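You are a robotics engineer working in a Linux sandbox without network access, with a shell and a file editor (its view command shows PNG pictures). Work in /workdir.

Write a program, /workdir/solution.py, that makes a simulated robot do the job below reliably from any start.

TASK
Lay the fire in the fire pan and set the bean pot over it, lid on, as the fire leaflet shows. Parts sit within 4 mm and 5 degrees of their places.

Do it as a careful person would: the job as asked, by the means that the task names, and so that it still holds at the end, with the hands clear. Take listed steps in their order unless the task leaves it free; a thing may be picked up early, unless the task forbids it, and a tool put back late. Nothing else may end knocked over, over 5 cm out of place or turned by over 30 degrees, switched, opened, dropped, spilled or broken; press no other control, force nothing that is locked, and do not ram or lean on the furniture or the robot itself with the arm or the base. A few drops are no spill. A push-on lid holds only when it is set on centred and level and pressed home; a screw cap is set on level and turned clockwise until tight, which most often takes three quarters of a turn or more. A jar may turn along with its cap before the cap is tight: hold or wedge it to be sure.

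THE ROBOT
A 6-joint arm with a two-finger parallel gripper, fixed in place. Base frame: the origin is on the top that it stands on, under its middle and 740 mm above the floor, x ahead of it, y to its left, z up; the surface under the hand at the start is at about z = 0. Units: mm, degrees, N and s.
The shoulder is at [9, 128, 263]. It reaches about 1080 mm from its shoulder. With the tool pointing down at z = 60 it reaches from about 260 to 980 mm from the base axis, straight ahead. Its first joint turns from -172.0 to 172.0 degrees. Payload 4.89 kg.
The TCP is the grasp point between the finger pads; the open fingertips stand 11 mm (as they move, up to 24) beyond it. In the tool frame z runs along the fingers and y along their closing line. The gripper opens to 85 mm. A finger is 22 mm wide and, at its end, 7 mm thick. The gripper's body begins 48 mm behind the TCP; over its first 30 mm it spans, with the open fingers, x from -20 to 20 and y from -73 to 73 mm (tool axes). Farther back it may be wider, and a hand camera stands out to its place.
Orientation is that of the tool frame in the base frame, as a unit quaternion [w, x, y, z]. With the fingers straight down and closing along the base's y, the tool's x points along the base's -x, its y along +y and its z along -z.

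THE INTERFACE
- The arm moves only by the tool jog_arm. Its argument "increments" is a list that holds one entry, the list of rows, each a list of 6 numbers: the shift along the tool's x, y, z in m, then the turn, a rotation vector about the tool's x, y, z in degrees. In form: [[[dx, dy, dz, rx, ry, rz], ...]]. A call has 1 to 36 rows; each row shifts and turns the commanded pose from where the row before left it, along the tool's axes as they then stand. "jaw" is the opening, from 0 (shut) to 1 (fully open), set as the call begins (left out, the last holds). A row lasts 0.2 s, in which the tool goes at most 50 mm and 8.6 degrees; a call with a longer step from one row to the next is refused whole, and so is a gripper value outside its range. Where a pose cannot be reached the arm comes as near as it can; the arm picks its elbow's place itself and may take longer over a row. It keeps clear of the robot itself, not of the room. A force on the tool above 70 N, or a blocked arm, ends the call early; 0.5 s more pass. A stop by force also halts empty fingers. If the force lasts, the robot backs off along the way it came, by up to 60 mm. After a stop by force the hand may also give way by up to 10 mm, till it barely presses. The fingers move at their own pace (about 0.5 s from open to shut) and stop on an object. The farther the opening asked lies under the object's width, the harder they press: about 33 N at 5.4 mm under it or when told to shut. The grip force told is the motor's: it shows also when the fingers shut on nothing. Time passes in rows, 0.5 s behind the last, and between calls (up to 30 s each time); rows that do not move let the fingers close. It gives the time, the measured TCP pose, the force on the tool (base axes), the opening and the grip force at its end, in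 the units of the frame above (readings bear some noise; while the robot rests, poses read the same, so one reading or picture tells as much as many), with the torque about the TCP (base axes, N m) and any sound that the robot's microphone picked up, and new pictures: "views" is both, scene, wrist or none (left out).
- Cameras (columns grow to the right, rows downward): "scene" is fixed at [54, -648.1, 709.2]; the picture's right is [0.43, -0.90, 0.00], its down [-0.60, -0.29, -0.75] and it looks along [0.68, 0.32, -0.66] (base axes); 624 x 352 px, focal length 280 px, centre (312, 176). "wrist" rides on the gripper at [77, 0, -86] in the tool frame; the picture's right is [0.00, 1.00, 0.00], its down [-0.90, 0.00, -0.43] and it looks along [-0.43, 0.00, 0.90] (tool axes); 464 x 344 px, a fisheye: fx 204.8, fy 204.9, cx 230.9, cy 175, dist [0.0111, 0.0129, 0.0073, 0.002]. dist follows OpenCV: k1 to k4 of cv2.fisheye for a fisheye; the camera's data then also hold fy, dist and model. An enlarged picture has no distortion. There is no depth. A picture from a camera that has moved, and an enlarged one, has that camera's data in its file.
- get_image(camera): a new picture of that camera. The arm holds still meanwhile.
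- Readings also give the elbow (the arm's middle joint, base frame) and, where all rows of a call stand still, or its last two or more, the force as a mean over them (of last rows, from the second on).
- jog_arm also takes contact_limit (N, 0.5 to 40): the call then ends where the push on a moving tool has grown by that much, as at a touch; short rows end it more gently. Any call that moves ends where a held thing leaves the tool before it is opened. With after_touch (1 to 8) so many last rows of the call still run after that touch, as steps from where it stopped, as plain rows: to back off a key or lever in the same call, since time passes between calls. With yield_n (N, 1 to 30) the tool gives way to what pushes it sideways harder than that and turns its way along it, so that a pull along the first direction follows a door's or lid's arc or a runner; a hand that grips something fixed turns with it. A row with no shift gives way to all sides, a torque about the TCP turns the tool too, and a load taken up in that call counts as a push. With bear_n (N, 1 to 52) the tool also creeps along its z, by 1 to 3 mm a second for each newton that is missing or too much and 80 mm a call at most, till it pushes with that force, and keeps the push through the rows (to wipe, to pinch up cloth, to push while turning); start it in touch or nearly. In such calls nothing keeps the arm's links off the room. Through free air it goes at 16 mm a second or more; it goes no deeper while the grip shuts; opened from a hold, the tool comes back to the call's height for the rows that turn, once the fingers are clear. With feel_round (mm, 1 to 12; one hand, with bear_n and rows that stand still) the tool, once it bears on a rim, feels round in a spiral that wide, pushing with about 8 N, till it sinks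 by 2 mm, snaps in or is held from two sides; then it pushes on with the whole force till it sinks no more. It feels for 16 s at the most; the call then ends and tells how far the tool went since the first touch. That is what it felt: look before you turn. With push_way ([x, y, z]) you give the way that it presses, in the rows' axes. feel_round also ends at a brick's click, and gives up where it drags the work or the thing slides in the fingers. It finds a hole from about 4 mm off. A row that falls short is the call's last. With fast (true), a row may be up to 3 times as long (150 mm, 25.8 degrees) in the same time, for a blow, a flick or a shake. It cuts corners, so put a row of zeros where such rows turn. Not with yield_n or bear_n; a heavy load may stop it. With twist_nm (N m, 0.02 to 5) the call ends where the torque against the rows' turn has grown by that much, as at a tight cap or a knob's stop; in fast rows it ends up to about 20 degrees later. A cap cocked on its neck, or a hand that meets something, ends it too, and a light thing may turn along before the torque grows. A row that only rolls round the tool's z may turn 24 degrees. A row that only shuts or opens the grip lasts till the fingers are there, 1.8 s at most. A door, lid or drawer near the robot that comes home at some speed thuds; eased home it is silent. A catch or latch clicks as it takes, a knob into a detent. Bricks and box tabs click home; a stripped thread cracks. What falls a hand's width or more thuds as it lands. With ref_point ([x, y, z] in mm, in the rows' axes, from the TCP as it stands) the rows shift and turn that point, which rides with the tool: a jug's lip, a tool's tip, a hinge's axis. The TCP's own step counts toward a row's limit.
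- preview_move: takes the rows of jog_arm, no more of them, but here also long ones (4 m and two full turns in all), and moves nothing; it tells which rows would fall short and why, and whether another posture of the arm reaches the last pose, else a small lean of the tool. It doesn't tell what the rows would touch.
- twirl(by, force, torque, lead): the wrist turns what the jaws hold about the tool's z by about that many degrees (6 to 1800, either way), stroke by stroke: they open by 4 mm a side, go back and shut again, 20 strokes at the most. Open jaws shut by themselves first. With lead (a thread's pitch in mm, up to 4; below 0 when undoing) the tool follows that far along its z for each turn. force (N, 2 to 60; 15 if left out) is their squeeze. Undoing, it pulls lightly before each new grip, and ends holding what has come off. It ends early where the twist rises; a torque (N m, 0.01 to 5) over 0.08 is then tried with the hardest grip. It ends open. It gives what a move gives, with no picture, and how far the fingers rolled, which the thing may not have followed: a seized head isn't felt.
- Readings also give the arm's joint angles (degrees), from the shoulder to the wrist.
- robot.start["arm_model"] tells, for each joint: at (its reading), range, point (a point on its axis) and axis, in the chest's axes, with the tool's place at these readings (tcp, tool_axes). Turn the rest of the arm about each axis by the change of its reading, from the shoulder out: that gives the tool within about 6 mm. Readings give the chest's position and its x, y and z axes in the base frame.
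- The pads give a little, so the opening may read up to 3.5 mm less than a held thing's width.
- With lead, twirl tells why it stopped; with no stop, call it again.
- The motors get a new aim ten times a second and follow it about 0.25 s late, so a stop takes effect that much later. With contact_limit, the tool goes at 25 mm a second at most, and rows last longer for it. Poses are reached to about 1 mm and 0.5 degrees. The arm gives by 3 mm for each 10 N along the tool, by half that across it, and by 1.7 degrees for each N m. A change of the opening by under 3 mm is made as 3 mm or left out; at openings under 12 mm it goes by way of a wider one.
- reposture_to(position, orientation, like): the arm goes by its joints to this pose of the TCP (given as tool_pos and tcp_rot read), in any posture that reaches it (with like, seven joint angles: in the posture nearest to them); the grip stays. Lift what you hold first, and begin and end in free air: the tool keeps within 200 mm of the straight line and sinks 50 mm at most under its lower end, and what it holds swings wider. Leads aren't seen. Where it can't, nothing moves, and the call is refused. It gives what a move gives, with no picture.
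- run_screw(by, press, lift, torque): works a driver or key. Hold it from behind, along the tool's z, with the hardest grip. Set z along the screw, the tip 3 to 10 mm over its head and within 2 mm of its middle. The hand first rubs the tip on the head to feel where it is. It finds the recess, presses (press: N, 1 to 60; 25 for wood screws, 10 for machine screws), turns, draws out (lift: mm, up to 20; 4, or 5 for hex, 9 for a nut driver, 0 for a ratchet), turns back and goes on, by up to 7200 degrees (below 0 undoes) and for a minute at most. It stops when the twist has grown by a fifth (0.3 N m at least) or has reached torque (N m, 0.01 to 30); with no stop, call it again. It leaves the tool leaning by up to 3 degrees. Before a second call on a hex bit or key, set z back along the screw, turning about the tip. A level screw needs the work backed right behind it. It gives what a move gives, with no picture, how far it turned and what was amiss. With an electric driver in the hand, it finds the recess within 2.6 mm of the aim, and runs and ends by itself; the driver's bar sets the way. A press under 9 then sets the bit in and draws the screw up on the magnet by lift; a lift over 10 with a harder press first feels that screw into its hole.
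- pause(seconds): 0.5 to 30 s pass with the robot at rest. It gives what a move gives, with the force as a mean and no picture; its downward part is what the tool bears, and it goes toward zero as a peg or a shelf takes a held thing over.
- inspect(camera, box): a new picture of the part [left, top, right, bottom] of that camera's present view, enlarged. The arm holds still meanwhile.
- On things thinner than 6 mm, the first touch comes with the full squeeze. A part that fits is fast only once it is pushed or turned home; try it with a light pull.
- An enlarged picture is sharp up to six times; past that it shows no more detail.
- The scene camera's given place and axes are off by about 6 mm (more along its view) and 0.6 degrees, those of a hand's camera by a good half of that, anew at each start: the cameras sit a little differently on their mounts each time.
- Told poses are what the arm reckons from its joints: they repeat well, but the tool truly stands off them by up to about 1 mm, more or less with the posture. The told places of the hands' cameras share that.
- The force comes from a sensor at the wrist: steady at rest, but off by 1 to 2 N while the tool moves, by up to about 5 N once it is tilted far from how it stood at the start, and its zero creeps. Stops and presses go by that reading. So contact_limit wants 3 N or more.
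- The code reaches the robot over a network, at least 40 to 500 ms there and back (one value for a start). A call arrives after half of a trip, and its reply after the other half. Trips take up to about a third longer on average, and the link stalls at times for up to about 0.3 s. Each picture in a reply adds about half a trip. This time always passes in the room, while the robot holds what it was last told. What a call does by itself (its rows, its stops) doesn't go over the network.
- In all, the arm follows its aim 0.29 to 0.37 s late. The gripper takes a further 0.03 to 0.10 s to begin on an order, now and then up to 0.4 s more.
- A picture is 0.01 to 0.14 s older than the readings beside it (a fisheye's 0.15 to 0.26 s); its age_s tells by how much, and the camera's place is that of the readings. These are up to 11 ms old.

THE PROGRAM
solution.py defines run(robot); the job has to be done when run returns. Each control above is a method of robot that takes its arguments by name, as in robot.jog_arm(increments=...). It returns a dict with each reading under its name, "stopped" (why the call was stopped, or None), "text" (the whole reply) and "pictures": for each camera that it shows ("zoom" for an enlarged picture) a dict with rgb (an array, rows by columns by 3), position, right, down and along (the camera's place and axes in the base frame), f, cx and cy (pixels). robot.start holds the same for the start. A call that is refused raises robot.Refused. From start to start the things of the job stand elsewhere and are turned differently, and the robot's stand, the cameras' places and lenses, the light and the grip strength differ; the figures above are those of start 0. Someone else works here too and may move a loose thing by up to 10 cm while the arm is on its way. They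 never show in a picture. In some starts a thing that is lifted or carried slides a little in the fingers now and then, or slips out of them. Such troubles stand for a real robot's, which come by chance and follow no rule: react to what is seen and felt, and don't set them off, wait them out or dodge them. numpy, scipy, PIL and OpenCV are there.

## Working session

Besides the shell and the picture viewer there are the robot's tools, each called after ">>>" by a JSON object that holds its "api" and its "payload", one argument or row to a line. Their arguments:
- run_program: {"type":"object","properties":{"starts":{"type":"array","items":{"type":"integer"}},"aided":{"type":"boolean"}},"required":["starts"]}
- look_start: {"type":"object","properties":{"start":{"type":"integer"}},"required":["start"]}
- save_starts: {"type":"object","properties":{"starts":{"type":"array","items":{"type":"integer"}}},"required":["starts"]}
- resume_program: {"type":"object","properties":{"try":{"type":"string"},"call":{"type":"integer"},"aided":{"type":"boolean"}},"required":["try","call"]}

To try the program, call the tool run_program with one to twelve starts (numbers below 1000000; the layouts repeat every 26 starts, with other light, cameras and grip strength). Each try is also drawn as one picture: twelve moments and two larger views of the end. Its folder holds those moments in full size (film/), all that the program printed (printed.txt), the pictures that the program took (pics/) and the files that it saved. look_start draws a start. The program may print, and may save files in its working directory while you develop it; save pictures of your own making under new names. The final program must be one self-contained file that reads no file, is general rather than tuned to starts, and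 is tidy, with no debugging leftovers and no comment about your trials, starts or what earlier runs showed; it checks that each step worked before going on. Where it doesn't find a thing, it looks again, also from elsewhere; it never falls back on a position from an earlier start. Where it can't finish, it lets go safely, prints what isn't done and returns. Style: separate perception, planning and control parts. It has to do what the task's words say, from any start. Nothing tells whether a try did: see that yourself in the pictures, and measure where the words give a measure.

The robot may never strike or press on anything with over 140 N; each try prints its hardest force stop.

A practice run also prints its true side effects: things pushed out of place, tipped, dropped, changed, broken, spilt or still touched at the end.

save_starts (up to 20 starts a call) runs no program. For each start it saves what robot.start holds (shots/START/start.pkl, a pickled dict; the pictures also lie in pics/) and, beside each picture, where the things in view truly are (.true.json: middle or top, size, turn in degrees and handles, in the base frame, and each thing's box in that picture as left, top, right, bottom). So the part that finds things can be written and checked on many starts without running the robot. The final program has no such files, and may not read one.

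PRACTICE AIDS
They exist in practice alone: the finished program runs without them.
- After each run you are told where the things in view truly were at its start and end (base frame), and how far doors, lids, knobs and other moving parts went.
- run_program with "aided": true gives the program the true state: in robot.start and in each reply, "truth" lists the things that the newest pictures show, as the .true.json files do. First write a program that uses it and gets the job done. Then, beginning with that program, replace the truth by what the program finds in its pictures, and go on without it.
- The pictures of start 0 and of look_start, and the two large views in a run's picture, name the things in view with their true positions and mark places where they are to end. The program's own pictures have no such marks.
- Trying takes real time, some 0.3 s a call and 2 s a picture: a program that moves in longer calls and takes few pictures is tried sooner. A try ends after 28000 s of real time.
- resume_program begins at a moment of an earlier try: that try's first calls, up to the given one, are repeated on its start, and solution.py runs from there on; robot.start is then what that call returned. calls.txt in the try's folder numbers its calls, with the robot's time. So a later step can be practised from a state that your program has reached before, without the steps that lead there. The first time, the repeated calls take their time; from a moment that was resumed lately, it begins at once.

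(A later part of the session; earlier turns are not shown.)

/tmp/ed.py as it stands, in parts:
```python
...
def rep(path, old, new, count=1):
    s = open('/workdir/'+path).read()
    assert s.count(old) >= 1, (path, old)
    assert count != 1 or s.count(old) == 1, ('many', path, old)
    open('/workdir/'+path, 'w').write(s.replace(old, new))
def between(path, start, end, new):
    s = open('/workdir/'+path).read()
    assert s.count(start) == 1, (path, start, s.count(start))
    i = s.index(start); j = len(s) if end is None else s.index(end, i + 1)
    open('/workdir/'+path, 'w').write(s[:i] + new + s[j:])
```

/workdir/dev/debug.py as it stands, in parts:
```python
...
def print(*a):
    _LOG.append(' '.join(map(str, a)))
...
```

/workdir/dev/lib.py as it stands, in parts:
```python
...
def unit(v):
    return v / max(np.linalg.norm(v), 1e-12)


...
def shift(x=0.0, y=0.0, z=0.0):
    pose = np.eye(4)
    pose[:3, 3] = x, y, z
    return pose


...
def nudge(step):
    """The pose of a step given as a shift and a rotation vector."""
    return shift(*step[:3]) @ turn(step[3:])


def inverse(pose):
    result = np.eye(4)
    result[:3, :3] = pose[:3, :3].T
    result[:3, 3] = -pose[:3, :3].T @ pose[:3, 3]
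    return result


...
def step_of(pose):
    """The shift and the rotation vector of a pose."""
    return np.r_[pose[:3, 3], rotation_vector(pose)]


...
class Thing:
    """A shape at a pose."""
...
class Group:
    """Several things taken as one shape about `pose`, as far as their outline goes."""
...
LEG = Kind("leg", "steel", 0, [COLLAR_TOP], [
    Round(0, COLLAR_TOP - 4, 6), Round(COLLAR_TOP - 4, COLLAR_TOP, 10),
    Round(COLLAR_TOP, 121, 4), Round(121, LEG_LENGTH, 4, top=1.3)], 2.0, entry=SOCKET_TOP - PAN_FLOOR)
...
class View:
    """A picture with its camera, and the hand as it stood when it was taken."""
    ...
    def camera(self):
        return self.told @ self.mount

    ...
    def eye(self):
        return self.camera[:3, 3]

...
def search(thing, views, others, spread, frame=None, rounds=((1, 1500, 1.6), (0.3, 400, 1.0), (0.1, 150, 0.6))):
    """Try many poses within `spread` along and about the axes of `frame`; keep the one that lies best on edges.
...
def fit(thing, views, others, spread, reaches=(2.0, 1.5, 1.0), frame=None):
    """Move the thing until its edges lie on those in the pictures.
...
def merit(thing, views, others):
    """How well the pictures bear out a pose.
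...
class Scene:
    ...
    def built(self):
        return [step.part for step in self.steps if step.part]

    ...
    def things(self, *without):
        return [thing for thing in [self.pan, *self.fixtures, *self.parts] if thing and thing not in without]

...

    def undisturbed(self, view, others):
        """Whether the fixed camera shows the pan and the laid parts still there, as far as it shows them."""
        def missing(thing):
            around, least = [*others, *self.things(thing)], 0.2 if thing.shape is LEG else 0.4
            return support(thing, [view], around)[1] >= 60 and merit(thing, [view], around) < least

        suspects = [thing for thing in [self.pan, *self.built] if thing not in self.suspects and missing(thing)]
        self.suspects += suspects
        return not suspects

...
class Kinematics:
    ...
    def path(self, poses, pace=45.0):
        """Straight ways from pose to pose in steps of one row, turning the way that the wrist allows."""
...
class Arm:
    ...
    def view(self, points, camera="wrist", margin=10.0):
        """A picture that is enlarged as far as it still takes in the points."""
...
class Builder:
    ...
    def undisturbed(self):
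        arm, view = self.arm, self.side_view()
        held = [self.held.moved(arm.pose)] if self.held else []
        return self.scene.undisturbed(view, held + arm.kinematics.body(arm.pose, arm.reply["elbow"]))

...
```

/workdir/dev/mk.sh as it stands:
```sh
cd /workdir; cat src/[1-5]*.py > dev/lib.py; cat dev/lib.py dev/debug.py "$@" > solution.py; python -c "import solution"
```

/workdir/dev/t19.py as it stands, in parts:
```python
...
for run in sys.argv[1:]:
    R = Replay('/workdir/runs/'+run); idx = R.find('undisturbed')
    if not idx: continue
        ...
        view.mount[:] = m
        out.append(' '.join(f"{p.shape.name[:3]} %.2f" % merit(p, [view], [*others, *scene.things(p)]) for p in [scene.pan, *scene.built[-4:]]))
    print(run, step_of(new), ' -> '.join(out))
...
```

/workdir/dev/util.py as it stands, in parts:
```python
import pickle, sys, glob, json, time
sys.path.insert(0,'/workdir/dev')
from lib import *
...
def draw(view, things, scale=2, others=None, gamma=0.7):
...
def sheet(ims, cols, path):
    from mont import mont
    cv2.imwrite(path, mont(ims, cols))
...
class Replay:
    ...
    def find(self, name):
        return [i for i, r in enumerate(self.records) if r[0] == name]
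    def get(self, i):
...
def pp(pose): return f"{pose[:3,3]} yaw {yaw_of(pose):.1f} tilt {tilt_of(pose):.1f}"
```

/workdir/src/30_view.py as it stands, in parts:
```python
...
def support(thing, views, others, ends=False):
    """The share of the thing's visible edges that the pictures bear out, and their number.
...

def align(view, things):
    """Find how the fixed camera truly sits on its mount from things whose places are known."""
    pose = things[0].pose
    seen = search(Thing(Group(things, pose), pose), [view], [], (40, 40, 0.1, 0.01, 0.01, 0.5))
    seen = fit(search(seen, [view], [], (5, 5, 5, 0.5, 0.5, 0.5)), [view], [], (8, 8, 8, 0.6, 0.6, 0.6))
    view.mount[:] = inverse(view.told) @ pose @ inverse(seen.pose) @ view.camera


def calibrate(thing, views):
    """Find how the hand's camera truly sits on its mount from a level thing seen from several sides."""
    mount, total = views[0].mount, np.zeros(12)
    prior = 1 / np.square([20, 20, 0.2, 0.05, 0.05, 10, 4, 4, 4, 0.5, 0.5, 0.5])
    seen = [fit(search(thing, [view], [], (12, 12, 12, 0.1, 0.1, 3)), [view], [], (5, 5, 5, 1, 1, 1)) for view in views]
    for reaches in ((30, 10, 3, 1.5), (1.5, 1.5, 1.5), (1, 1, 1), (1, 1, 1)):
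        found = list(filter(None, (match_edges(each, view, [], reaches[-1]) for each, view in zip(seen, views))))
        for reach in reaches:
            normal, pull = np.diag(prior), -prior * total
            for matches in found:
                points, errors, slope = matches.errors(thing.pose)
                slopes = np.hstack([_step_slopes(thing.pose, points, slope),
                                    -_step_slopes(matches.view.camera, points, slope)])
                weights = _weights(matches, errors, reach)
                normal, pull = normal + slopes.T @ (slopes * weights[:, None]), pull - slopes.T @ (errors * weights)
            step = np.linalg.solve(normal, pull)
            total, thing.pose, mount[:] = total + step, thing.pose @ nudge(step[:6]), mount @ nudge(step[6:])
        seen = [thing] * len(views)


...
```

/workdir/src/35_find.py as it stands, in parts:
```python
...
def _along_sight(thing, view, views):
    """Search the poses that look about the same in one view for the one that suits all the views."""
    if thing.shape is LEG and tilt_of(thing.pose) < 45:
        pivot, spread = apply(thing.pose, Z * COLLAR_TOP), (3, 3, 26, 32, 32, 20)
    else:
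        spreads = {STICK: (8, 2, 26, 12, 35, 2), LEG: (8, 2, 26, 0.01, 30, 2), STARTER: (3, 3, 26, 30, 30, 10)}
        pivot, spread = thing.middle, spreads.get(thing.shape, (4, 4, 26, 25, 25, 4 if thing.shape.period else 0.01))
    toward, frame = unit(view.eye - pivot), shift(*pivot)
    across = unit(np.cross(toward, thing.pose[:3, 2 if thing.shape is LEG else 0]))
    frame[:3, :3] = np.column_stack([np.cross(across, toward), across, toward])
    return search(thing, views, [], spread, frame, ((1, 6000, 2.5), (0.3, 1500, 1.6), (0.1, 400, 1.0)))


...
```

View /tmp/a.jpg

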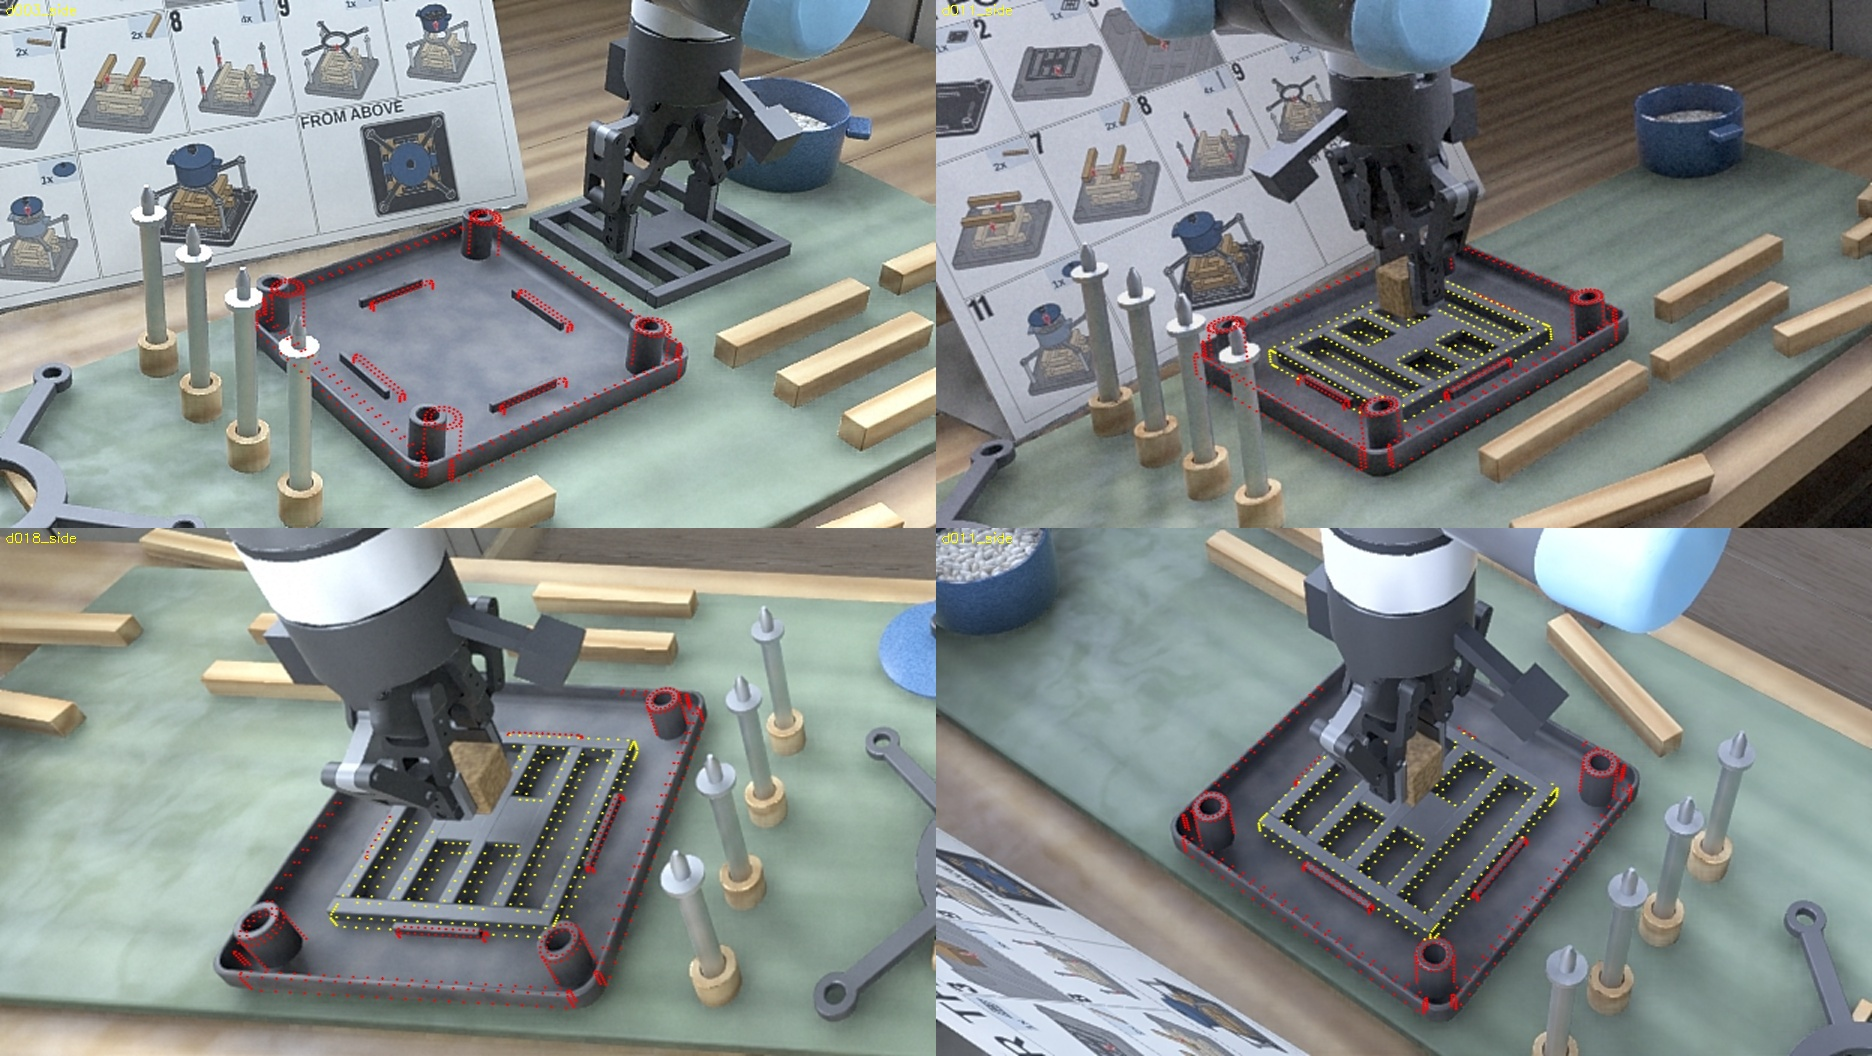

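```bash
cd /workdir; ls runs/028_start18/pics | head -30 | tr '\n' ' '; cat runs/028_start18/pics/$(ls runs/028_start18/pics | grep json | grep -v true | sed -n 12p); sed -n 1,100p src/10_geometry.py | grep -n "def \|SCATTER"; grep -n "SCATTER =" -A3 src/10_geometry.py
```

```text
000_scene.json 000_scene.png 000_wrist.json 000_wrist.png 003_zoom.json 003_zoom.png 007_zoom.json 007_zoom.png 010_zoom.json 010_zoom.png 015_zoom.json 015_zoom.png 019_zoom.json 019_zoom.png 023_zoom.json 023_zoom.png 027_zoom.json 027_zoom.png 031_zoom.json 031_zoom.png 034_zoom.json 034_zoom.png 037_zoom.json 037_zoom.png 041_zoom.json 041_zoom.png 046_zoom.json 046_zoom.png 052_zoom.json 052_zoom.png {"position": [867.0, 103.5, 272.1], "right": [-1.0, -0.0013, 0.0009], "down": [-0.0007, 0.9025, 0.4307], "along": [-0.0014, 0.4307, -0.9025], "f": 522.7, "cx": -59.4, "cy": 455.4, "age_s": 0.242}23:SCATTER = 2 * qmc.Halton(6, scramble=False).random(6000) - 1      # evenly spread samples from -1 to 1
24:SCATTER[0] = 0
27:def unit(v):
31:def wrap(angle, period=360.0):
35:def shift(x=0.0, y=0.0, z=0.0):
41:def turn(vector):
48:def nudge(step):
53:def inverse(pose):
60:def apply(pose, points):
64:def rotation_vector(pose):
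68:def step_of(pose):
73:def yaw_of(pose):
77:def tilt_of(pose):
81:def level(x, y, z, yaw=0.0):
85:def gap(a, b):
90:def _slab(start, direction, half):
97:def _samples(a, b, spacing):
23:SCATTER = 2 * qmc.Halton(6, scramble=False).random(6000) - 1      # evenly spread samples from -1 to 1
24-SCATTER[0] = 0
25-
26-
```

```bash
cd /workdir; cat > dev/t20.py <<'EOF'
"""align variants"""
from util import *
def align2(view, things, wide=(28, 28, 45, 0.8, 0.8, 1.2)):
    pose = things[0].pose
    frame = view.camera.copy(); frame[:3, :3] = view.camera[:3, :3]
    toward = unit(pose[:3, 3] - view.eye); right = unit(np.cross(view.camera[:3, 1], toward))
    frame = shift(*pose[:3, 3]); frame[:3, :3] = np.column_stack([right, np.cross(toward, right), toward])
    seen = Thing(Group(things, pose), pose)
    seen = search(seen, [view], [], wide, frame, ((1, 6000, 4.0), (0.3, 3000, 2.0), (0.1, 1000, 1.0)))
    seen = fit(seen, [view], [], (8, 8, 15, 0.6, 0.6, 0.6), frame=frame)
    view.mount[:] = inverse(view.told) @ pose @ inverse(seen.pose) @ view.camera
for run in sys.argv[1:]:
    R = Replay('/workdir/runs/'+run); idx = R.find('undisturbed')
    if not idx: continue
    (scene, view, others), _ = R.get(idx[0]); old = view.mount.copy()
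    j, f = next(p for p in R.pics if 'zoom' in p[1] and np.linalg.norm(np.subtract(p[0]['position'], view.picture['position'])) < 1)
    first = View(dict(j, rgb=cv2.imread(f)[..., ::-1].copy()), view.hand, np.eye(4))
    t = time.time(); align2(first, [scene.pan, *scene.parts]); new = first.mount.copy(); t = time.time() - t
    sheet([draw(first, [scene.pan, *scene.parts], 1.5)], 1, f'/tmp/al_{run}.jpg')
    out = []
    (scene, view, others), _ = R.get(idx[min(len(idx)-1, 14)])
    for m in (old, new):
        view.mount[:] = m
        out.append(' '.join(f"{p.shape.name[:3]} %.2f" % merit(p, [view], [*others, *scene.things(p)]) for p in [scene.pan, *scene.built[:1], *scene.built[-2:]]))
    print(run, step_of(new), ' -> '.join(out), f'{t:.1f}s')
EOF
cd dev; export OMP_NUM_THREADS=1 OPENBLAS_NUM_THREADS=1; time python3 t20.py $(cd ../runs; ls -d 028_* 027_* 026_*)
```

```text
026_start0 [-1.75  0.18  2.79  0.59  0.22 -0.55] pan 0.57 gra 0.56 sti 0.46 leg 0.73 -> pan 0.58 gra 0.80 sti 0.81 leg 0.73 0.5s
026_start16 [-2.77  7.86 -9.99  0.51 -0.37 -0.34] pan 0.60 gra 0.66 sti 0.55 leg 0.61 -> pan 0.60 gra 0.75 sti 0.64 leg 0.62 0.4s
026_start3 [ 2.76 -0.17  4.71  0.41 -0.07  0.16] pan 0.62 gra 0.75 sti -0.00 leg -0.05 -> pan 0.58 gra 0.89 sti 0.00 leg -0.04 0.3s
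027_start0 [-2.43  0.41  4.73  0.62  0.2  -0.56] pan 0.59 -> pan 0.58 0.3s
027_start1 [ 4.7   5.67  7.59 -0.21 -0.02 -0.38] pan 0.44 leg 0.38 leg 0.22 rin 0.04 -> pan 0.46 leg 0.38 leg 0.20 rin 0.04 0.3s
027_start18 [-0.13  7.54 16.23 -0.14  0.05  0.06] pan 0.36 leg 0.22 leg 0.26 leg -0.11 -> pan 0.52 leg 0.66 leg 0.20 leg -0.09 0.4s
027_start19 [ 3.37 -8.13  2.76  0.01  0.02  0.45] pan 0.51 leg -0.02 leg 0.16 leg -0.23 -> pan 0.50 leg -0.02 leg 0.13 leg -0.17 0.3s
028_start15 [ 3.72  2.25 -5.82 -0.06  0.13 -0.32] pan 0.70 gra 0.80 sti 0.80 sti 0.84 -> pan 0.70 gra 0.81 sti 0.81 sti 0.84 0.4s
028_start17 [ 1.24 -5.48 13.68  0.67  0.54 -0.01] pan 0.59 gra 0.72 sti 0.80 sti 0.75 -> pan 0.59 gra 0.73 sti 0.80 sti 0.76 0.4s
028_start18 [-0.29  8.15 15.15 -0.11  0.06  0.11] pan 0.33 gra 0.15 gra 0.15 sta 0.14 -> pan 0.59 gra 0.90 gra 0.90 sta 0.85 0.4s
028_start19 [-2.2  -5.36  5.38  0.2   0.1  -0.1 ] pan 0.26 gra 0.17 sti -0.00 sti 0.12 -> pan 0.35 gra 0.49 sti 0.30 sti 0.40 0.4s
028_start20 [ 0.98  1.48  4.74 -0.33 -0.33 -0.11] pan 0.58 gra 0.78 sti 0.82 sti 0.86 -> pan 0.59 gra 0.78 sti 0.82 sti 0.86 0.5s
028_start22 [-4.75 -1.67 -2.38 -0.03  0.58  0.02] pan 0.67 gra 0.70 sti 0.82 sti 0.86 -> pan 0.68 gra 0.69 sti 0.81 sti 0.84 0.4s
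028_start24 [-1.3   3.48  4.62  0.03  0.05 -0.85] pan 0.50 gra 0.30 sti 0.60 sti 0.48 -> pan 0.59 gra 0.83 sti 0.88 sti 0.85 0.4s
028_start25 [  0.18   2.73 -19.54  -0.04   0.08   0.37] pan 0.56 gra 0.61 sti 0.87 sti 0.82 -> pan 0.57 gra 0.62 sti 0.88 sti 0.83 0.5s
real	0m10.601s
user	0m8.417s
sys	0m1.070s
```

```bash
cd /workdir; cat > /tmp/v.py <<'EOF'
import sys; sys.path.insert(0,'/workdir/dev')
from util import *
R = Replay('/workdir/runs/028_start19'); idx = R.find('undisturbed')
ims=[cv2.imread('/tmp/al_028_start19.jpg')]
for k in (1,8,14):
    (scene, view, others), _ = R.get(idx[k])
    view.mount[:] = nudge([-2.2,-5.36,5.38,0.2,0.1,-0.1])
    print(pp(scene.pan.pose), view.picture['f'], view.file)
    ims.append(draw(view,[scene.pan,*scene.built],1.5))
sheet(ims,2,'/tmp/a.jpg')
EOF
python3 /tmp/v.py; grep -n "calibrate\|update" runs/028_start19/log.txt | cut -c1-200 | head
```

```text
[595.14 162.91  12.  ] yaw 0.1 tilt 0.0 982.3 /workdir/runs/028_start19/pics/051_zoom.png
[595.14 162.91  12.  ] yaw 0.1 tilt 0.0 982.3 /workdir/runs/028_start19/pics/192_zoom.png
[595.14 162.91  12.  ] yaw 0.1 tilt 0.0 982.3 /workdir/runs/028_start19/pics/279_zoom.png
1:  calibrate 7 [595.14 162.91  11.96] yaw 0.1 tilt 0.0 [ 3.62 -0.47 -2.26] [-0.23  0.21 -0.26]
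2:  [] update 5 cpu=27 built 0 lacking 0: grate [800, 193, 18]; ring [280, 172, 25]; pot [951, 244, 40]; lid [260, -17, 30]; stick [733, 5, 21]; stick [595, 10, 21]; stick [790, 60, 21]; stick [804, -
42:  [21] update 4 cpu=47 built 2 lacking 0: ring [279, 172, 25]; lid [260, -17, 30]; stick [733, 5, 21]; stick [595, 11, 21]; stick [790, 60, 21]; stick [804, -52, 22]; stick [948, 11, 21]; stick [55
66:  [35] update 4 cpu=62 built 3 lacking 0: ring [279, 172, 25]; lid [260, -17, 30]; stick [733, 6, 21]; stick [790, 60, 21]; stick [804, -52, 22]; stick [948, 11, 21]; stick [555, -74, 18] T17; stic
109:  [57] update 4 cpu=86 built 5 lacking 0: ring [279, 172, 25]; lid [260, -17, 30]; stick [804, -52, 22]; stick [948, 11, 21]; stick [1008, 58, 21]; stick [948, -39, 21]; leg [430, 247, 76]; leg [4
120:  [65] update 4 cpu=112 built 5 lacking 0: ring [279, 172, 25]; lid [260, -17, 30]; stick [804, -52, 22]; stick [948, 11, 21]; stick [1008, 58, 21]; stick [948, -39, 21]; leg [430, 247, 76]; leg [
145:  [79] update 4 cpu=143 built 6 lacking 0: ring [279, 172, 25]; lid [260, -17, 30]; stick [804, -52, 22]; stick [948, 11, 21]; stick [1008, 58, 21]; stick [948, -39, 21]; leg [430, 247, 76]; leg [
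169:  [93] update 4 cpu=170 built 7 lacking 0: ring [279, 172, 25]; lid [260, -17, 30]; stick [947, 11, 21]; stick [1008, 58, 21]; stick [948, -39, 21]; leg [430, 247, 76]; leg [430, 82, 80]; pot [951
193:  [107] update 4 cpu=201 built 8 lacking 0: ring [279, 172, 25]; lid [260, -17, 30]; stick [1008, 58, 21]; stick [947, -38, 21]; leg [430, 247, 76]; leg [430, 82, 80]; pot [951, 244, 40]; leg [430
204:  [115] update 4 cpu=229 built 8 lacking 0: ring [279, 172, 25]; lid [260, -17, 30]; stick [1008, 58, 21]; leg [430, 247, 76]; leg [430, 82, 80]; pot [951, 244, 40]; stick [947, -37, 21]; leg [430
```

View /tmp/a.jpg

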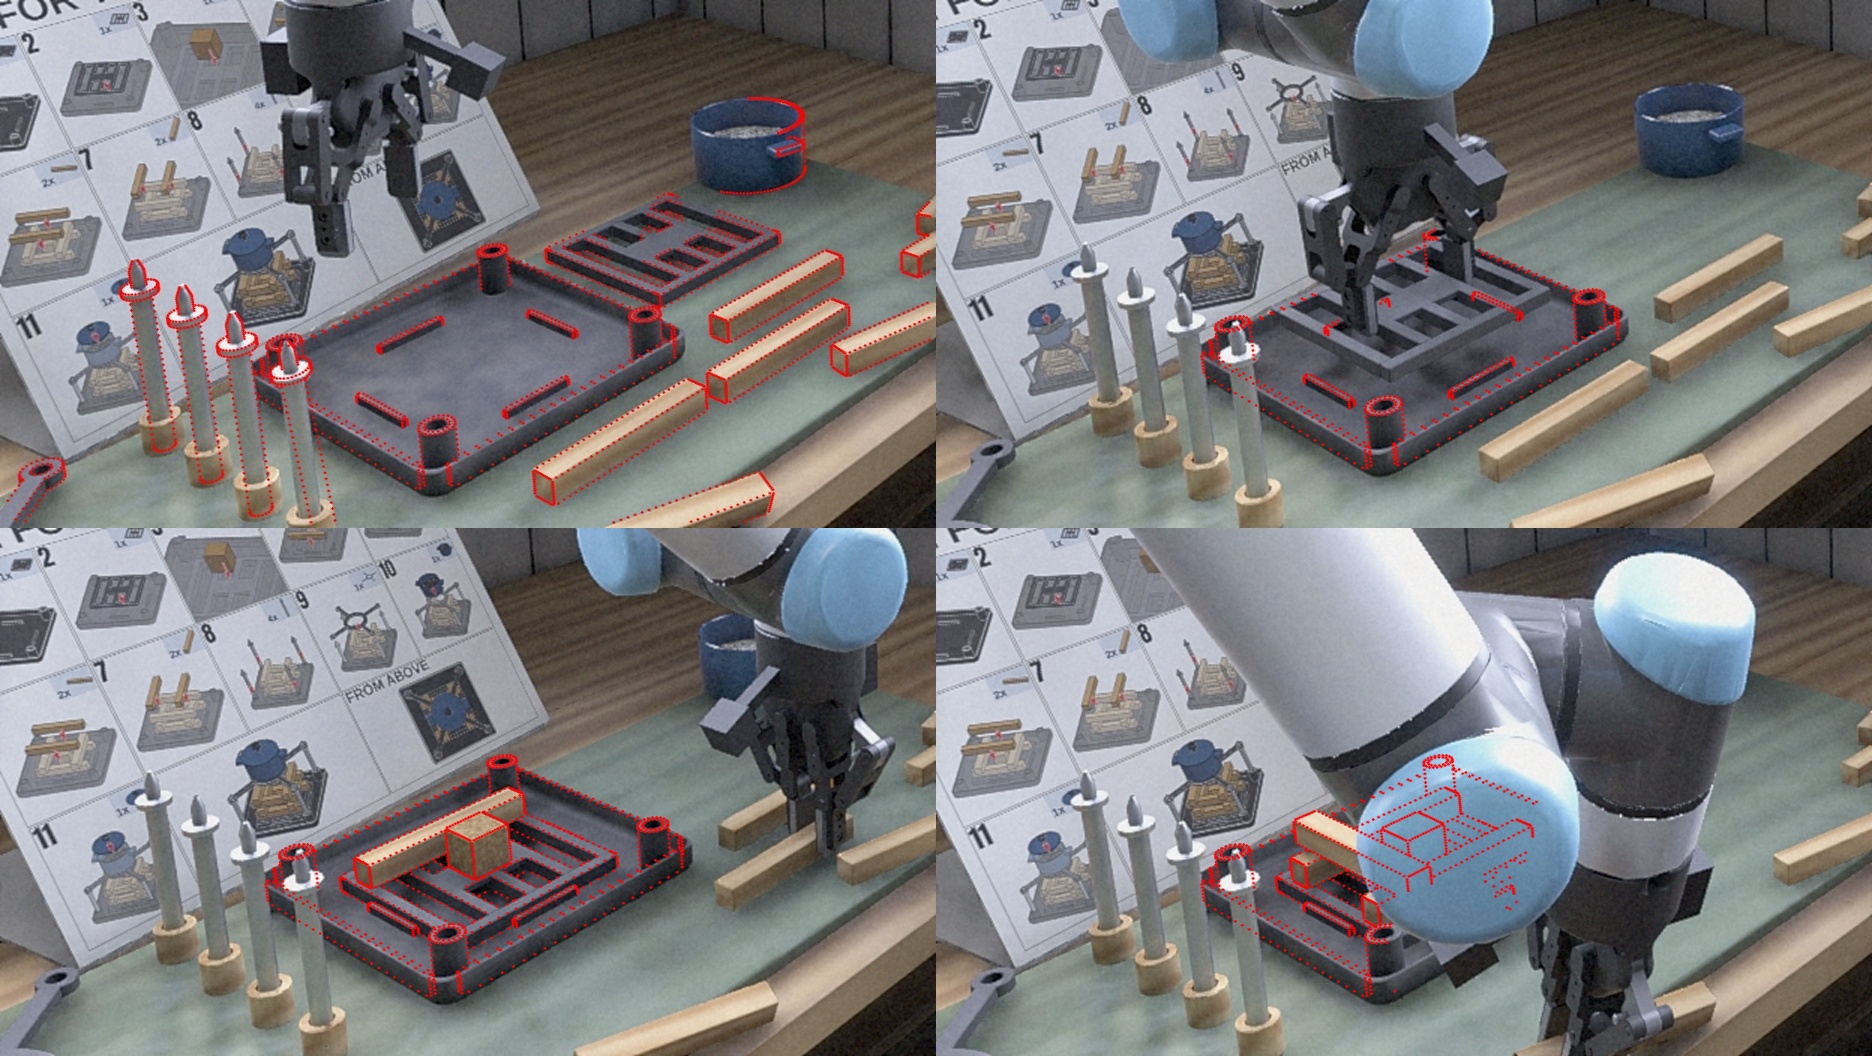

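```bash
cd /workdir; cat > /tmp/e.py <<'EOF'
import sys; sys.path.insert(0,'/workdir/dev')
from ed import *
between('src/30_view.py', 'def align(view, things):', 'def calibrate(', '''def frame_of_sight(view, pivot, along):
    """A frame at `pivot` whose z points at the camera and whose x follows `along` as far as it can."""
    toward, frame = unit(view.eye - pivot), shift(*pivot)
    across = unit(np.cross(toward, along))
    frame[:3, :3] = np.column_stack([np.cross(across, toward), across, toward])
    return frame


def align(view, things):
    """Find how the fixed camera truly sits on its mount from things whose places are known."""
    pose = things[0].pose
    seen, frame = Thing(Group(things, pose), pose), frame_of_sight(view, pose[:3, 3], Z)
    seen = search(seen, [view], [], (28, 28, 45, 0.8, 0.8, 1.2), frame, ((1, 6000, 4), (0.3, 3000, 2), (0.1, 1000, 1)))
    seen = fit(seen, [view], [], (8, 8, 15, 0.6, 0.6, 0.6), frame=frame)
    view.mount[:] = inverse(view.told) @ pose @ inverse(seen.pose) @ view.camera


''')
rep('src/35_find.py', '''    toward, frame = unit(view.eye - pivot), shift(*pivot)
    across = unit(np.cross(toward, thing.pose[:3, 2 if thing.shape is LEG else 0]))
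    frame[:3, :3] = np.column_stack([np.cross(across, toward), across, toward])
''', '''    frame = frame_of_sight(view, pivot, thing.pose[:3, 2 if thing.shape is LEG else 0])
''')
EOF
python3 /tmp/e.py; cat dev/ed.py; sh dev/mk.sh; grep -n "def calibrate" -B3 src/30_view.py
cat > dev/t20.py <<'EOF'
"""all watchdog calls with a fresh alignment"""
from util import *
ims = []
for run in sys.argv[1:]:
    R = Replay('/workdir/runs/'+run); idx = R.find('undisturbed')
    if not idx: continue
    (scene, view, others), _ = R.get(idx[0]); old = view.mount.copy()
    j, f = next(p for p in R.pics if 'zoom' in p[1] and np.linalg.norm(np.subtract(p[0]['position'], view.picture['position'])) < 1)
    first = View(dict(j, rgb=cv2.imread(f)[..., ::-1].copy()), view.hand, np.eye(4))
    align(first, [scene.pan, *scene.parts]); new = first.mount.copy()
    out = []; low = 1
    for i in idx:
        (scene, view, others), _ = R.get(i); view.mount[:] = new; scene.suspects = []
        if not scene.undisturbed(view, others):
            out.append(f"[{R.records[i][1]+1}]" + ','.join(f"{p.shape.name[:3]}%.2f/%d" % (merit(p, [view], [*others, *scene.things(p)]), support(p, [view], [*others, *scene.things(p)])[1]) for p in scene.suspects))
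            ims.append(draw(view, scene.suspects, 1, others=[*others, *scene.things()])); cv2.putText(ims[-1], f'{run} {R.records[i][1]+1}', (5, 15), 0, 0.5, (0, 255, 255))
    print(run, len(idx), step_of(new), ' '.join(out))
if ims: sheet(ims[:12], 3, '/tmp/a.jpg')
EOF
cd dev; export OMP_NUM_THREADS=1 OPENBLAS_NUM_THREADS=1; time python3 t20.py $(cd ../runs; ls -d 028_*)
```

```text
import sys
def rep(path, old, new, count=1):
    s = open('/workdir/'+path).read()
    assert s.count(old) >= 1, (path, old)
    assert count != 1 or s.count(old) == 1, ('many', path, old)
    open('/workdir/'+path, 'w').write(s.replace(old, new))
def between(path, start, end, new):
    s = open('/workdir/'+path).read()
    assert s.count(start) == 1, (path, start, s.count(start))
    i = s.index(start); j = len(s) if end is None else s.index(end, i + 1)
    open('/workdir/'+path, 'w').write(s[:i] + new + s[j:])
250-    view.mount[:] = inverse(view.told) @ pose @ inverse(seen.pose) @ view.camera
251-
252-
253:def calibrate(thing, views):
028_start15 48 [ 3.57  2.32 -5.69 -0.06  0.14 -0.32] [24]pan-0.00/344,gra0.13/152,sti0.09/108 [157]leg-0.13/72
028_start17 18 [-0.55 -5.43 12.98  0.67  0.66 -0.03] 
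028_start18 92 [-1.44  7.34 15.63 -0.16  0.14  0.09] [35]pan0.38/213 [43]pan0.37/211 [163]sti0.38/98 [169]sti0.39/98 [254]sti0.24/86,sti0.03/67,sti0.13/126,leg0.02/76,leg0.04/78,rin0.22/330 [262]sti0.39/90,sti0.28/86,sti-0.03/67,sti0.08/126,leg0.01/75,leg0.14/77,rin0.24/330 [369]leg0.14/84 [382]sti0.25/80 [394]sti0.37/85
028_start19 52 [-2.28 -1.28  3.78  0.41  0.15  0.03] [52]pan0.35/328,sta-0.03/73,sti0.26/104 [60]pan0.35/331,sta0.06/73,sti0.28/103 [68]pan0.33/331,sta0.03/73,sti0.18/106,sti0.37/128 [210]sti0.05/74,sti0.31/125,leg0.13/75
028_start20 53 [ 1.17  1.43  5.09 -0.34 -0.36 -0.1 ] [131]sti0.35/73
028_start22 35 [-6.11  3.96 -3.78  0.32  0.64 -0.13] 
028_start24 85 [-1.77  4.14  6.6   0.    0.09 -0.68] [117]sti0.33/71 [145]leg0.15/118 [194]sti0.31/74 [200]sti0.28/66 [207]sti0.29/66 [208]sti0.30/66 [216]sti0.30/66 [223]sti0.29/66 [226]sti0.31/66 [229]sti0.37/85 [261]sti0.35/82 [264]leg0.19/117 [265]leg0.19/117 [271]leg0.20/117 [272]leg0.19/117 [278]leg0.19/73 [285]sti0.37/81 [292]sti0.38/81 [295]leg0.11/117 [296]leg0.12/117 [303]leg0.10/117,leg0.18/120 [304]leg0.10/117,leg0.17/120 [310]leg0.15/80,leg0.17/69 [317]sti0.32/71 [327]leg0.10/117 [328]leg0.09/117 [335]leg0.11/117 [336]leg0.10/117 [350]sti0.32/72 [356]sti0.30/65,leg0.20/78 [363]sti0.28/65,leg0.18/78 [364]sti0.30/65,leg0.16/78 [372]sti0.30/65 [381]sti0.30/65,leg0.19/78
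028_start25 80 [ -0.16   2.4  -19.31  -0.07   0.11   0.37] [255]leg0.13/79 [262]leg0.14/87
real	1m27.437s
user	1m26.115s
sys	0m1.756s
```

View /tmp/a.jpg

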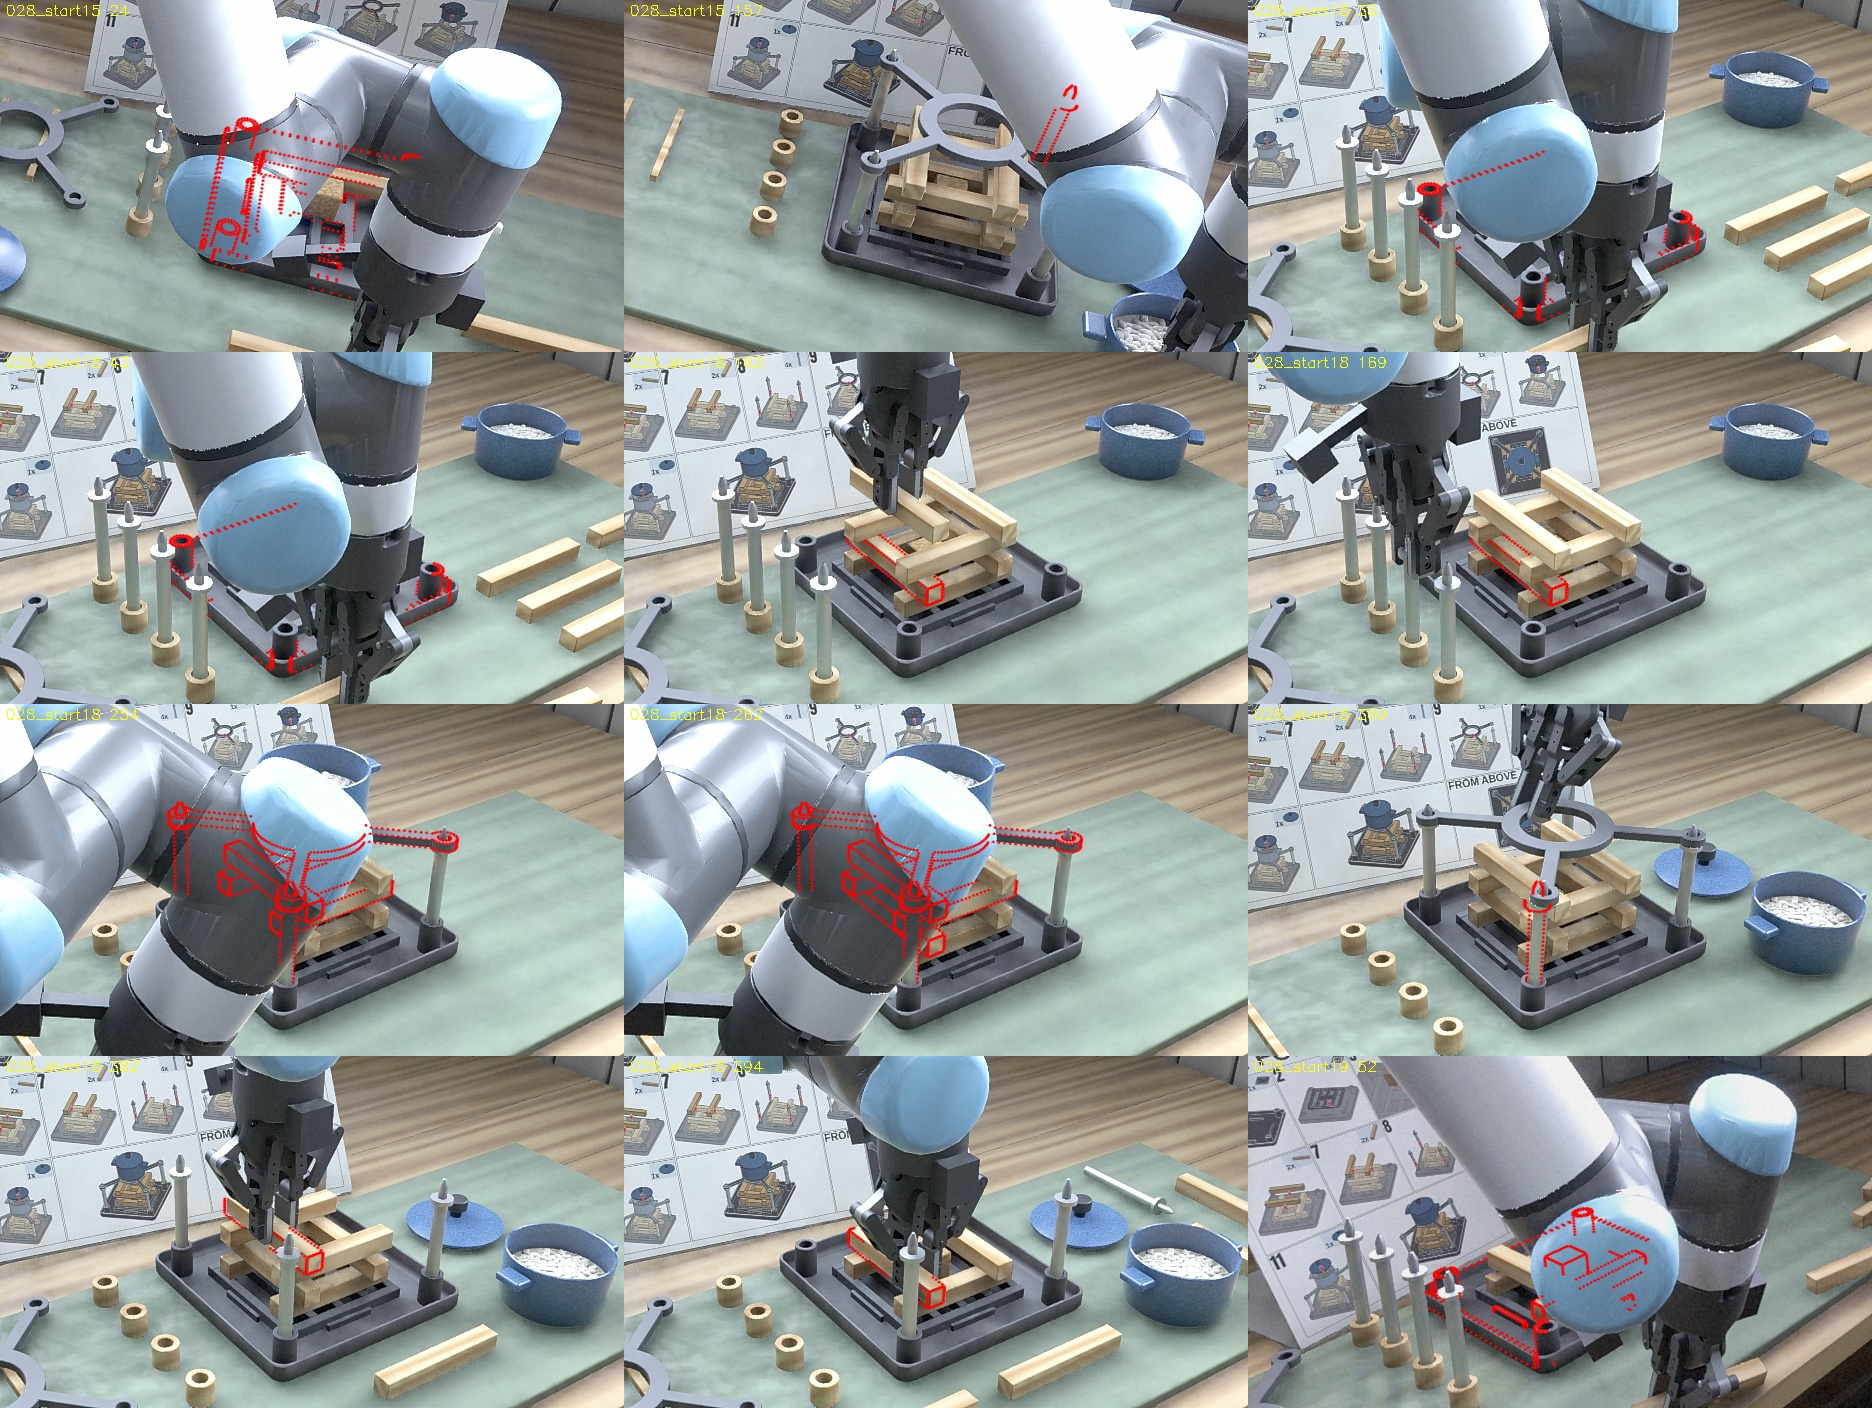

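```bash
cd /workdir; for s in 18 24 20 25 15; do echo "--- $s"; grep -n "update\|NOTE\|TROUBLE\|SCORE" runs/028_start$s/log.txt | python3 -c "
import sys,re
prev=None
lines=[l.rstrip() for l in sys.stdin]
for i,l in enumerate(lines):
    if 'NOTE clear' in l:
        for p in lines[max(0,i-1):i]:
            if 'NOTE clear' not in p: print(p[:330])
        print(l[:200])
" | head -14; done
```

```text
--- 18
469:  [279] update 4 cpu=847 built 15 lacking 0: leg [464, 195, 80] T3; ring [547, 111, 130]
471:NOTE clear [('leg', 464, 195, 80), ('ring', 547, 111, 130), ('pot', 548, 112, 162), ('lid', 548, 112, 201)]
481:NOTE clear [('leg', 464, 195, 80), ('ring', 547, 111, 130), ('pot', 548, 112, 162)]
491:NOTE clear [('leg', 464, 195, 80), ('ring', 547, 111, 130)]
603:  [359] update 4 cpu=1242 built 15 lacking 0: leg [464, 195, 82] T4; ring [546, 111, 130]
605:NOTE clear [('leg', 464, 195, 82), ('ring', 546, 111, 130), ('pot', 546, 111, 162), ('lid', 547, 111, 201)]
615:NOTE clear [('leg', 464, 195, 82), ('ring', 546, 111, 130), ('pot', 546, 111, 162)]
625:NOTE clear [('leg', 464, 195, 82), ('ring', 546, 111, 130)]
636:  [373] update 4 cpu=1344 built 12 lacking 0: lid [748, 116, 30]; ring [549, 114, 140] T6; pot [729, -29, 40]; starter [547, 113, 44] T4; leg [464, 195, 82] T4
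637:NOTE clear [('ring', 549, 114, 140), ('starter', 547, 113, 44), ('leg', 464, 195, 82), ('stick', 546, 153, 36), ('stick', 547, 73, 36), ('stick', 508, 112, 54), ('stick', 585, 112, 54), ('stick', 
647:NOTE clear [('starter', 547, 113, 44), ('leg', 464, 195, 82), ('stick', 546, 153, 36), ('stick', 547, 73, 36), ('stick', 508, 112, 54), ('stick', 585, 112, 54), ('stick', 547, 72, 72), ('stick', 5
657:NOTE clear [('starter', 547, 113, 44), ('leg', 464, 195, 82), ('stick', 546, 153, 36), ('stick', 547, 73, 36), ('stick', 508, 112, 54), ('stick', 585, 112, 54), ('stick', 547, 72, 72), ('stick', 5
667:NOTE clear [('starter', 547, 113, 44), ('leg', 464, 195, 82), ('stick', 546, 153, 36), ('stick', 547, 73, 36), ('stick', 508, 112, 54), ('stick', 585, 112, 54), ('stick', 547, 72, 72), ('stick', 5
677:NOTE clear [('starter', 547, 113, 44), ('stick', 546, 153, 36), ('stick', 547, 73, 36), ('stick', 508, 112, 54), ('stick', 585, 112, 54), ('stick', 547, 72, 72), ('stick', 547, 152, 72)]
--- 24
385:  [220] update 4 cpu=444 built 15 lacking 0: ring [547, 163, 130]; leg [463, 246, 84]
386:NOTE clear [('ring', 547, 163, 130), ('leg', 463, 246, 84), ('pot', 546, 164, 162), ('lid', 545, 164, 201)]
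396:NOTE clear [('ring', 547, 163, 130), ('leg', 463, 246, 84), ('pot', 546, 164, 162)]
406:NOTE clear [('ring', 547, 163, 130), ('leg', 463, 246, 84)]
469:  [258] update 4 cpu=535 built 13 lacking 0: lid [747, 166, 30]; pot [729, 19, 40]; leg [463, 246, 84]; ring [547, 164, 130]
470:NOTE clear [('leg', 463, 246, 84), ('ring', 547, 164, 130)]
519:  [282] update 4 cpu=590 built 13 lacking 0: lid [747, 166, 30]; pot [729, 19, 40]; leg [462, 246, 84]; ring [547, 164, 130]
520:NOTE clear [('leg', 462, 246, 84), ('ring', 547, 164, 130)]
531:  [289] update 4 cpu=652 built 13 lacking 0: lid [747, 166, 30]; ring [548, 167, 140] T6; pot [730, 19, 42] T2; leg [462, 246, 84]
532:NOTE clear [('ring', 548, 167, 140), ('leg', 462, 246, 84)]
587:  [314] update 4 cpu=707 built 13 lacking 0: lid [747, 166, 30]; pot [729, 20, 41]; leg [464, 80, 85] T3; ring [547, 164, 130]
588:NOTE clear [('leg', 464, 80, 85), ('ring', 547, 164, 130)]
599:  [321] update 4 cpu=765 built 13 lacking 0: lid [747, 166, 30]; ring [547, 164, 130]; pot [729, 20, 41]; leg [464, 80, 85] T3
600:NOTE clear [('ring', 547, 164, 130), ('leg', 464, 80, 85)]
--- 20
286:  [135] update 4 cpu=197 built 16 lacking 0: stick [796, 288, 21]
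287:NOTE clear [('stick', 585, 165, 90), ('stick', 505, 164, 90), ('ring', 545, 162, 130), ('pot', 545, 165, 162), ('lid', 545, 164, 201)]
297:NOTE clear [('stick', 585, 165, 90), ('stick', 505, 164, 90), ('ring', 545, 162, 130), ('pot', 545, 165, 162)]
307:NOTE clear [('stick', 585, 165, 90), ('stick', 505, 164, 90), ('ring', 545, 162, 130)]
351:  [166] update 4 cpu=291 built 16 lacking 0: stick [796, 288, 21]
353:NOTE clear [('stick', 545, 124, 72), ('stick', 544, 204, 72), ('stick', 585, 165, 90), ('stick', 505, 164, 90), ('ring', 545, 164, 130), ('pot', 543, 163, 162), ('lid', 543, 163, 201)]
363:NOTE clear [('stick', 545, 124, 72), ('stick', 544, 204, 72), ('stick', 585, 165, 90), ('stick', 505, 164, 90), ('ring', 545, 164, 130), ('pot', 543, 163, 162)]
373:NOTE clear [('stick', 545, 124, 72), ('stick', 544, 204, 72), ('stick', 585, 165, 90), ('stick', 505, 164, 90), ('ring', 545, 164, 130)]
384:  [180] update 4 cpu=348 built 14 lacking 0: lid [745, 167, 30]; pot [723, 23, 40]; stick [796, 288, 21]
385:NOTE clear [('stick', 506, 163, 54), ('stick', 585, 164, 54), ('stick', 545, 124, 72), ('stick', 544, 204, 72), ('stick', 585, 165, 90), ('stick', 505, 164, 90), ('ring', 545, 164, 130)]
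--- 25
315:  [157] update 4 cpu=237 built 15 lacking 0: leg [511, 198, 84] T2; ring [595, 115, 130]
317:NOTE clear [('leg', 511, 198, 84), ('ring', 595, 115, 130), ('pot', 594, 117, 162), ('lid', 594, 117, 201)]
327:NOTE clear [('leg', 511, 198, 84), ('ring', 595, 115, 130), ('pot', 594, 117, 162)]
337:NOTE clear [('leg', 511, 198, 84), ('ring', 595, 115, 130)]
411:  [199] update 4 cpu=341 built 15 lacking 0: ring [594, 115, 130]; leg [510, 198, 84]
413:NOTE clear [('ring', 594, 115, 130), ('leg', 510, 198, 84), ('pot', 594, 115, 162), ('lid', 594, 116, 201)]
423:NOTE clear [('ring', 594, 115, 130), ('leg', 510, 198, 84), ('pot', 594, 115, 162)]
433:NOTE clear [('ring', 594, 115, 130), ('leg', 510, 198, 84)]
522:  [245] update 4 cpu=439 built 14 lacking 0: ring [594, 115, 130]; leg [511, 198, 83] T2; leg [679, 200, 83] T5
524:NOTE clear [('ring', 594, 115, 130), ('leg', 511, 198, 83), ('leg', 679, 200, 83), ('pot', 595, 115, 162), ('lid', 595, 115, 201)]
534:NOTE clear [('ring', 594, 115, 130), ('leg', 511, 198, 83), ('leg', 679, 200, 83), ('pot', 595, 115, 162)]
544:NOTE clear [('ring', 594, 115, 130), ('leg', 511, 198, 83), ('leg', 679, 200, 83)]
552:  [259] update 4 cpu=504 built 12 lacking 0: ring [594, 116, 130]; lid [794, 122, 30]; pot [775, -22, 40]; leg [511, 197, 84]; leg [679, 200, 83] T5
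553:NOTE clear [('ring', 594, 116, 130), ('leg', 511, 197, 84), ('leg', 679, 200, 83)]
--- 15
275:  [123] update 4 cpu=103 built 15 lacking 0: leg [463, 247, 84] T1; ring [546, 163, 130]
277:NOTE clear [('leg', 463, 247, 84), ('ring', 546, 163, 130), ('pot', 547, 166, 162), ('lid', 546, 165, 201)]
287:NOTE clear [('leg', 463, 247, 84), ('ring', 546, 163, 130), ('pot', 547, 166, 162)]
297:NOTE clear [('leg', 463, 247, 84), ('ring', 546, 163, 130)]
308:  [137] update 4 cpu=148 built 13 lacking 0: lid [745, 169, 30]; pot [728, 23, 42] T3; ring [547, 165, 130]; leg [463, 247, 84] T1
309:NOTE clear [('ring', 547, 165, 130), ('leg', 463, 247, 84)]
```

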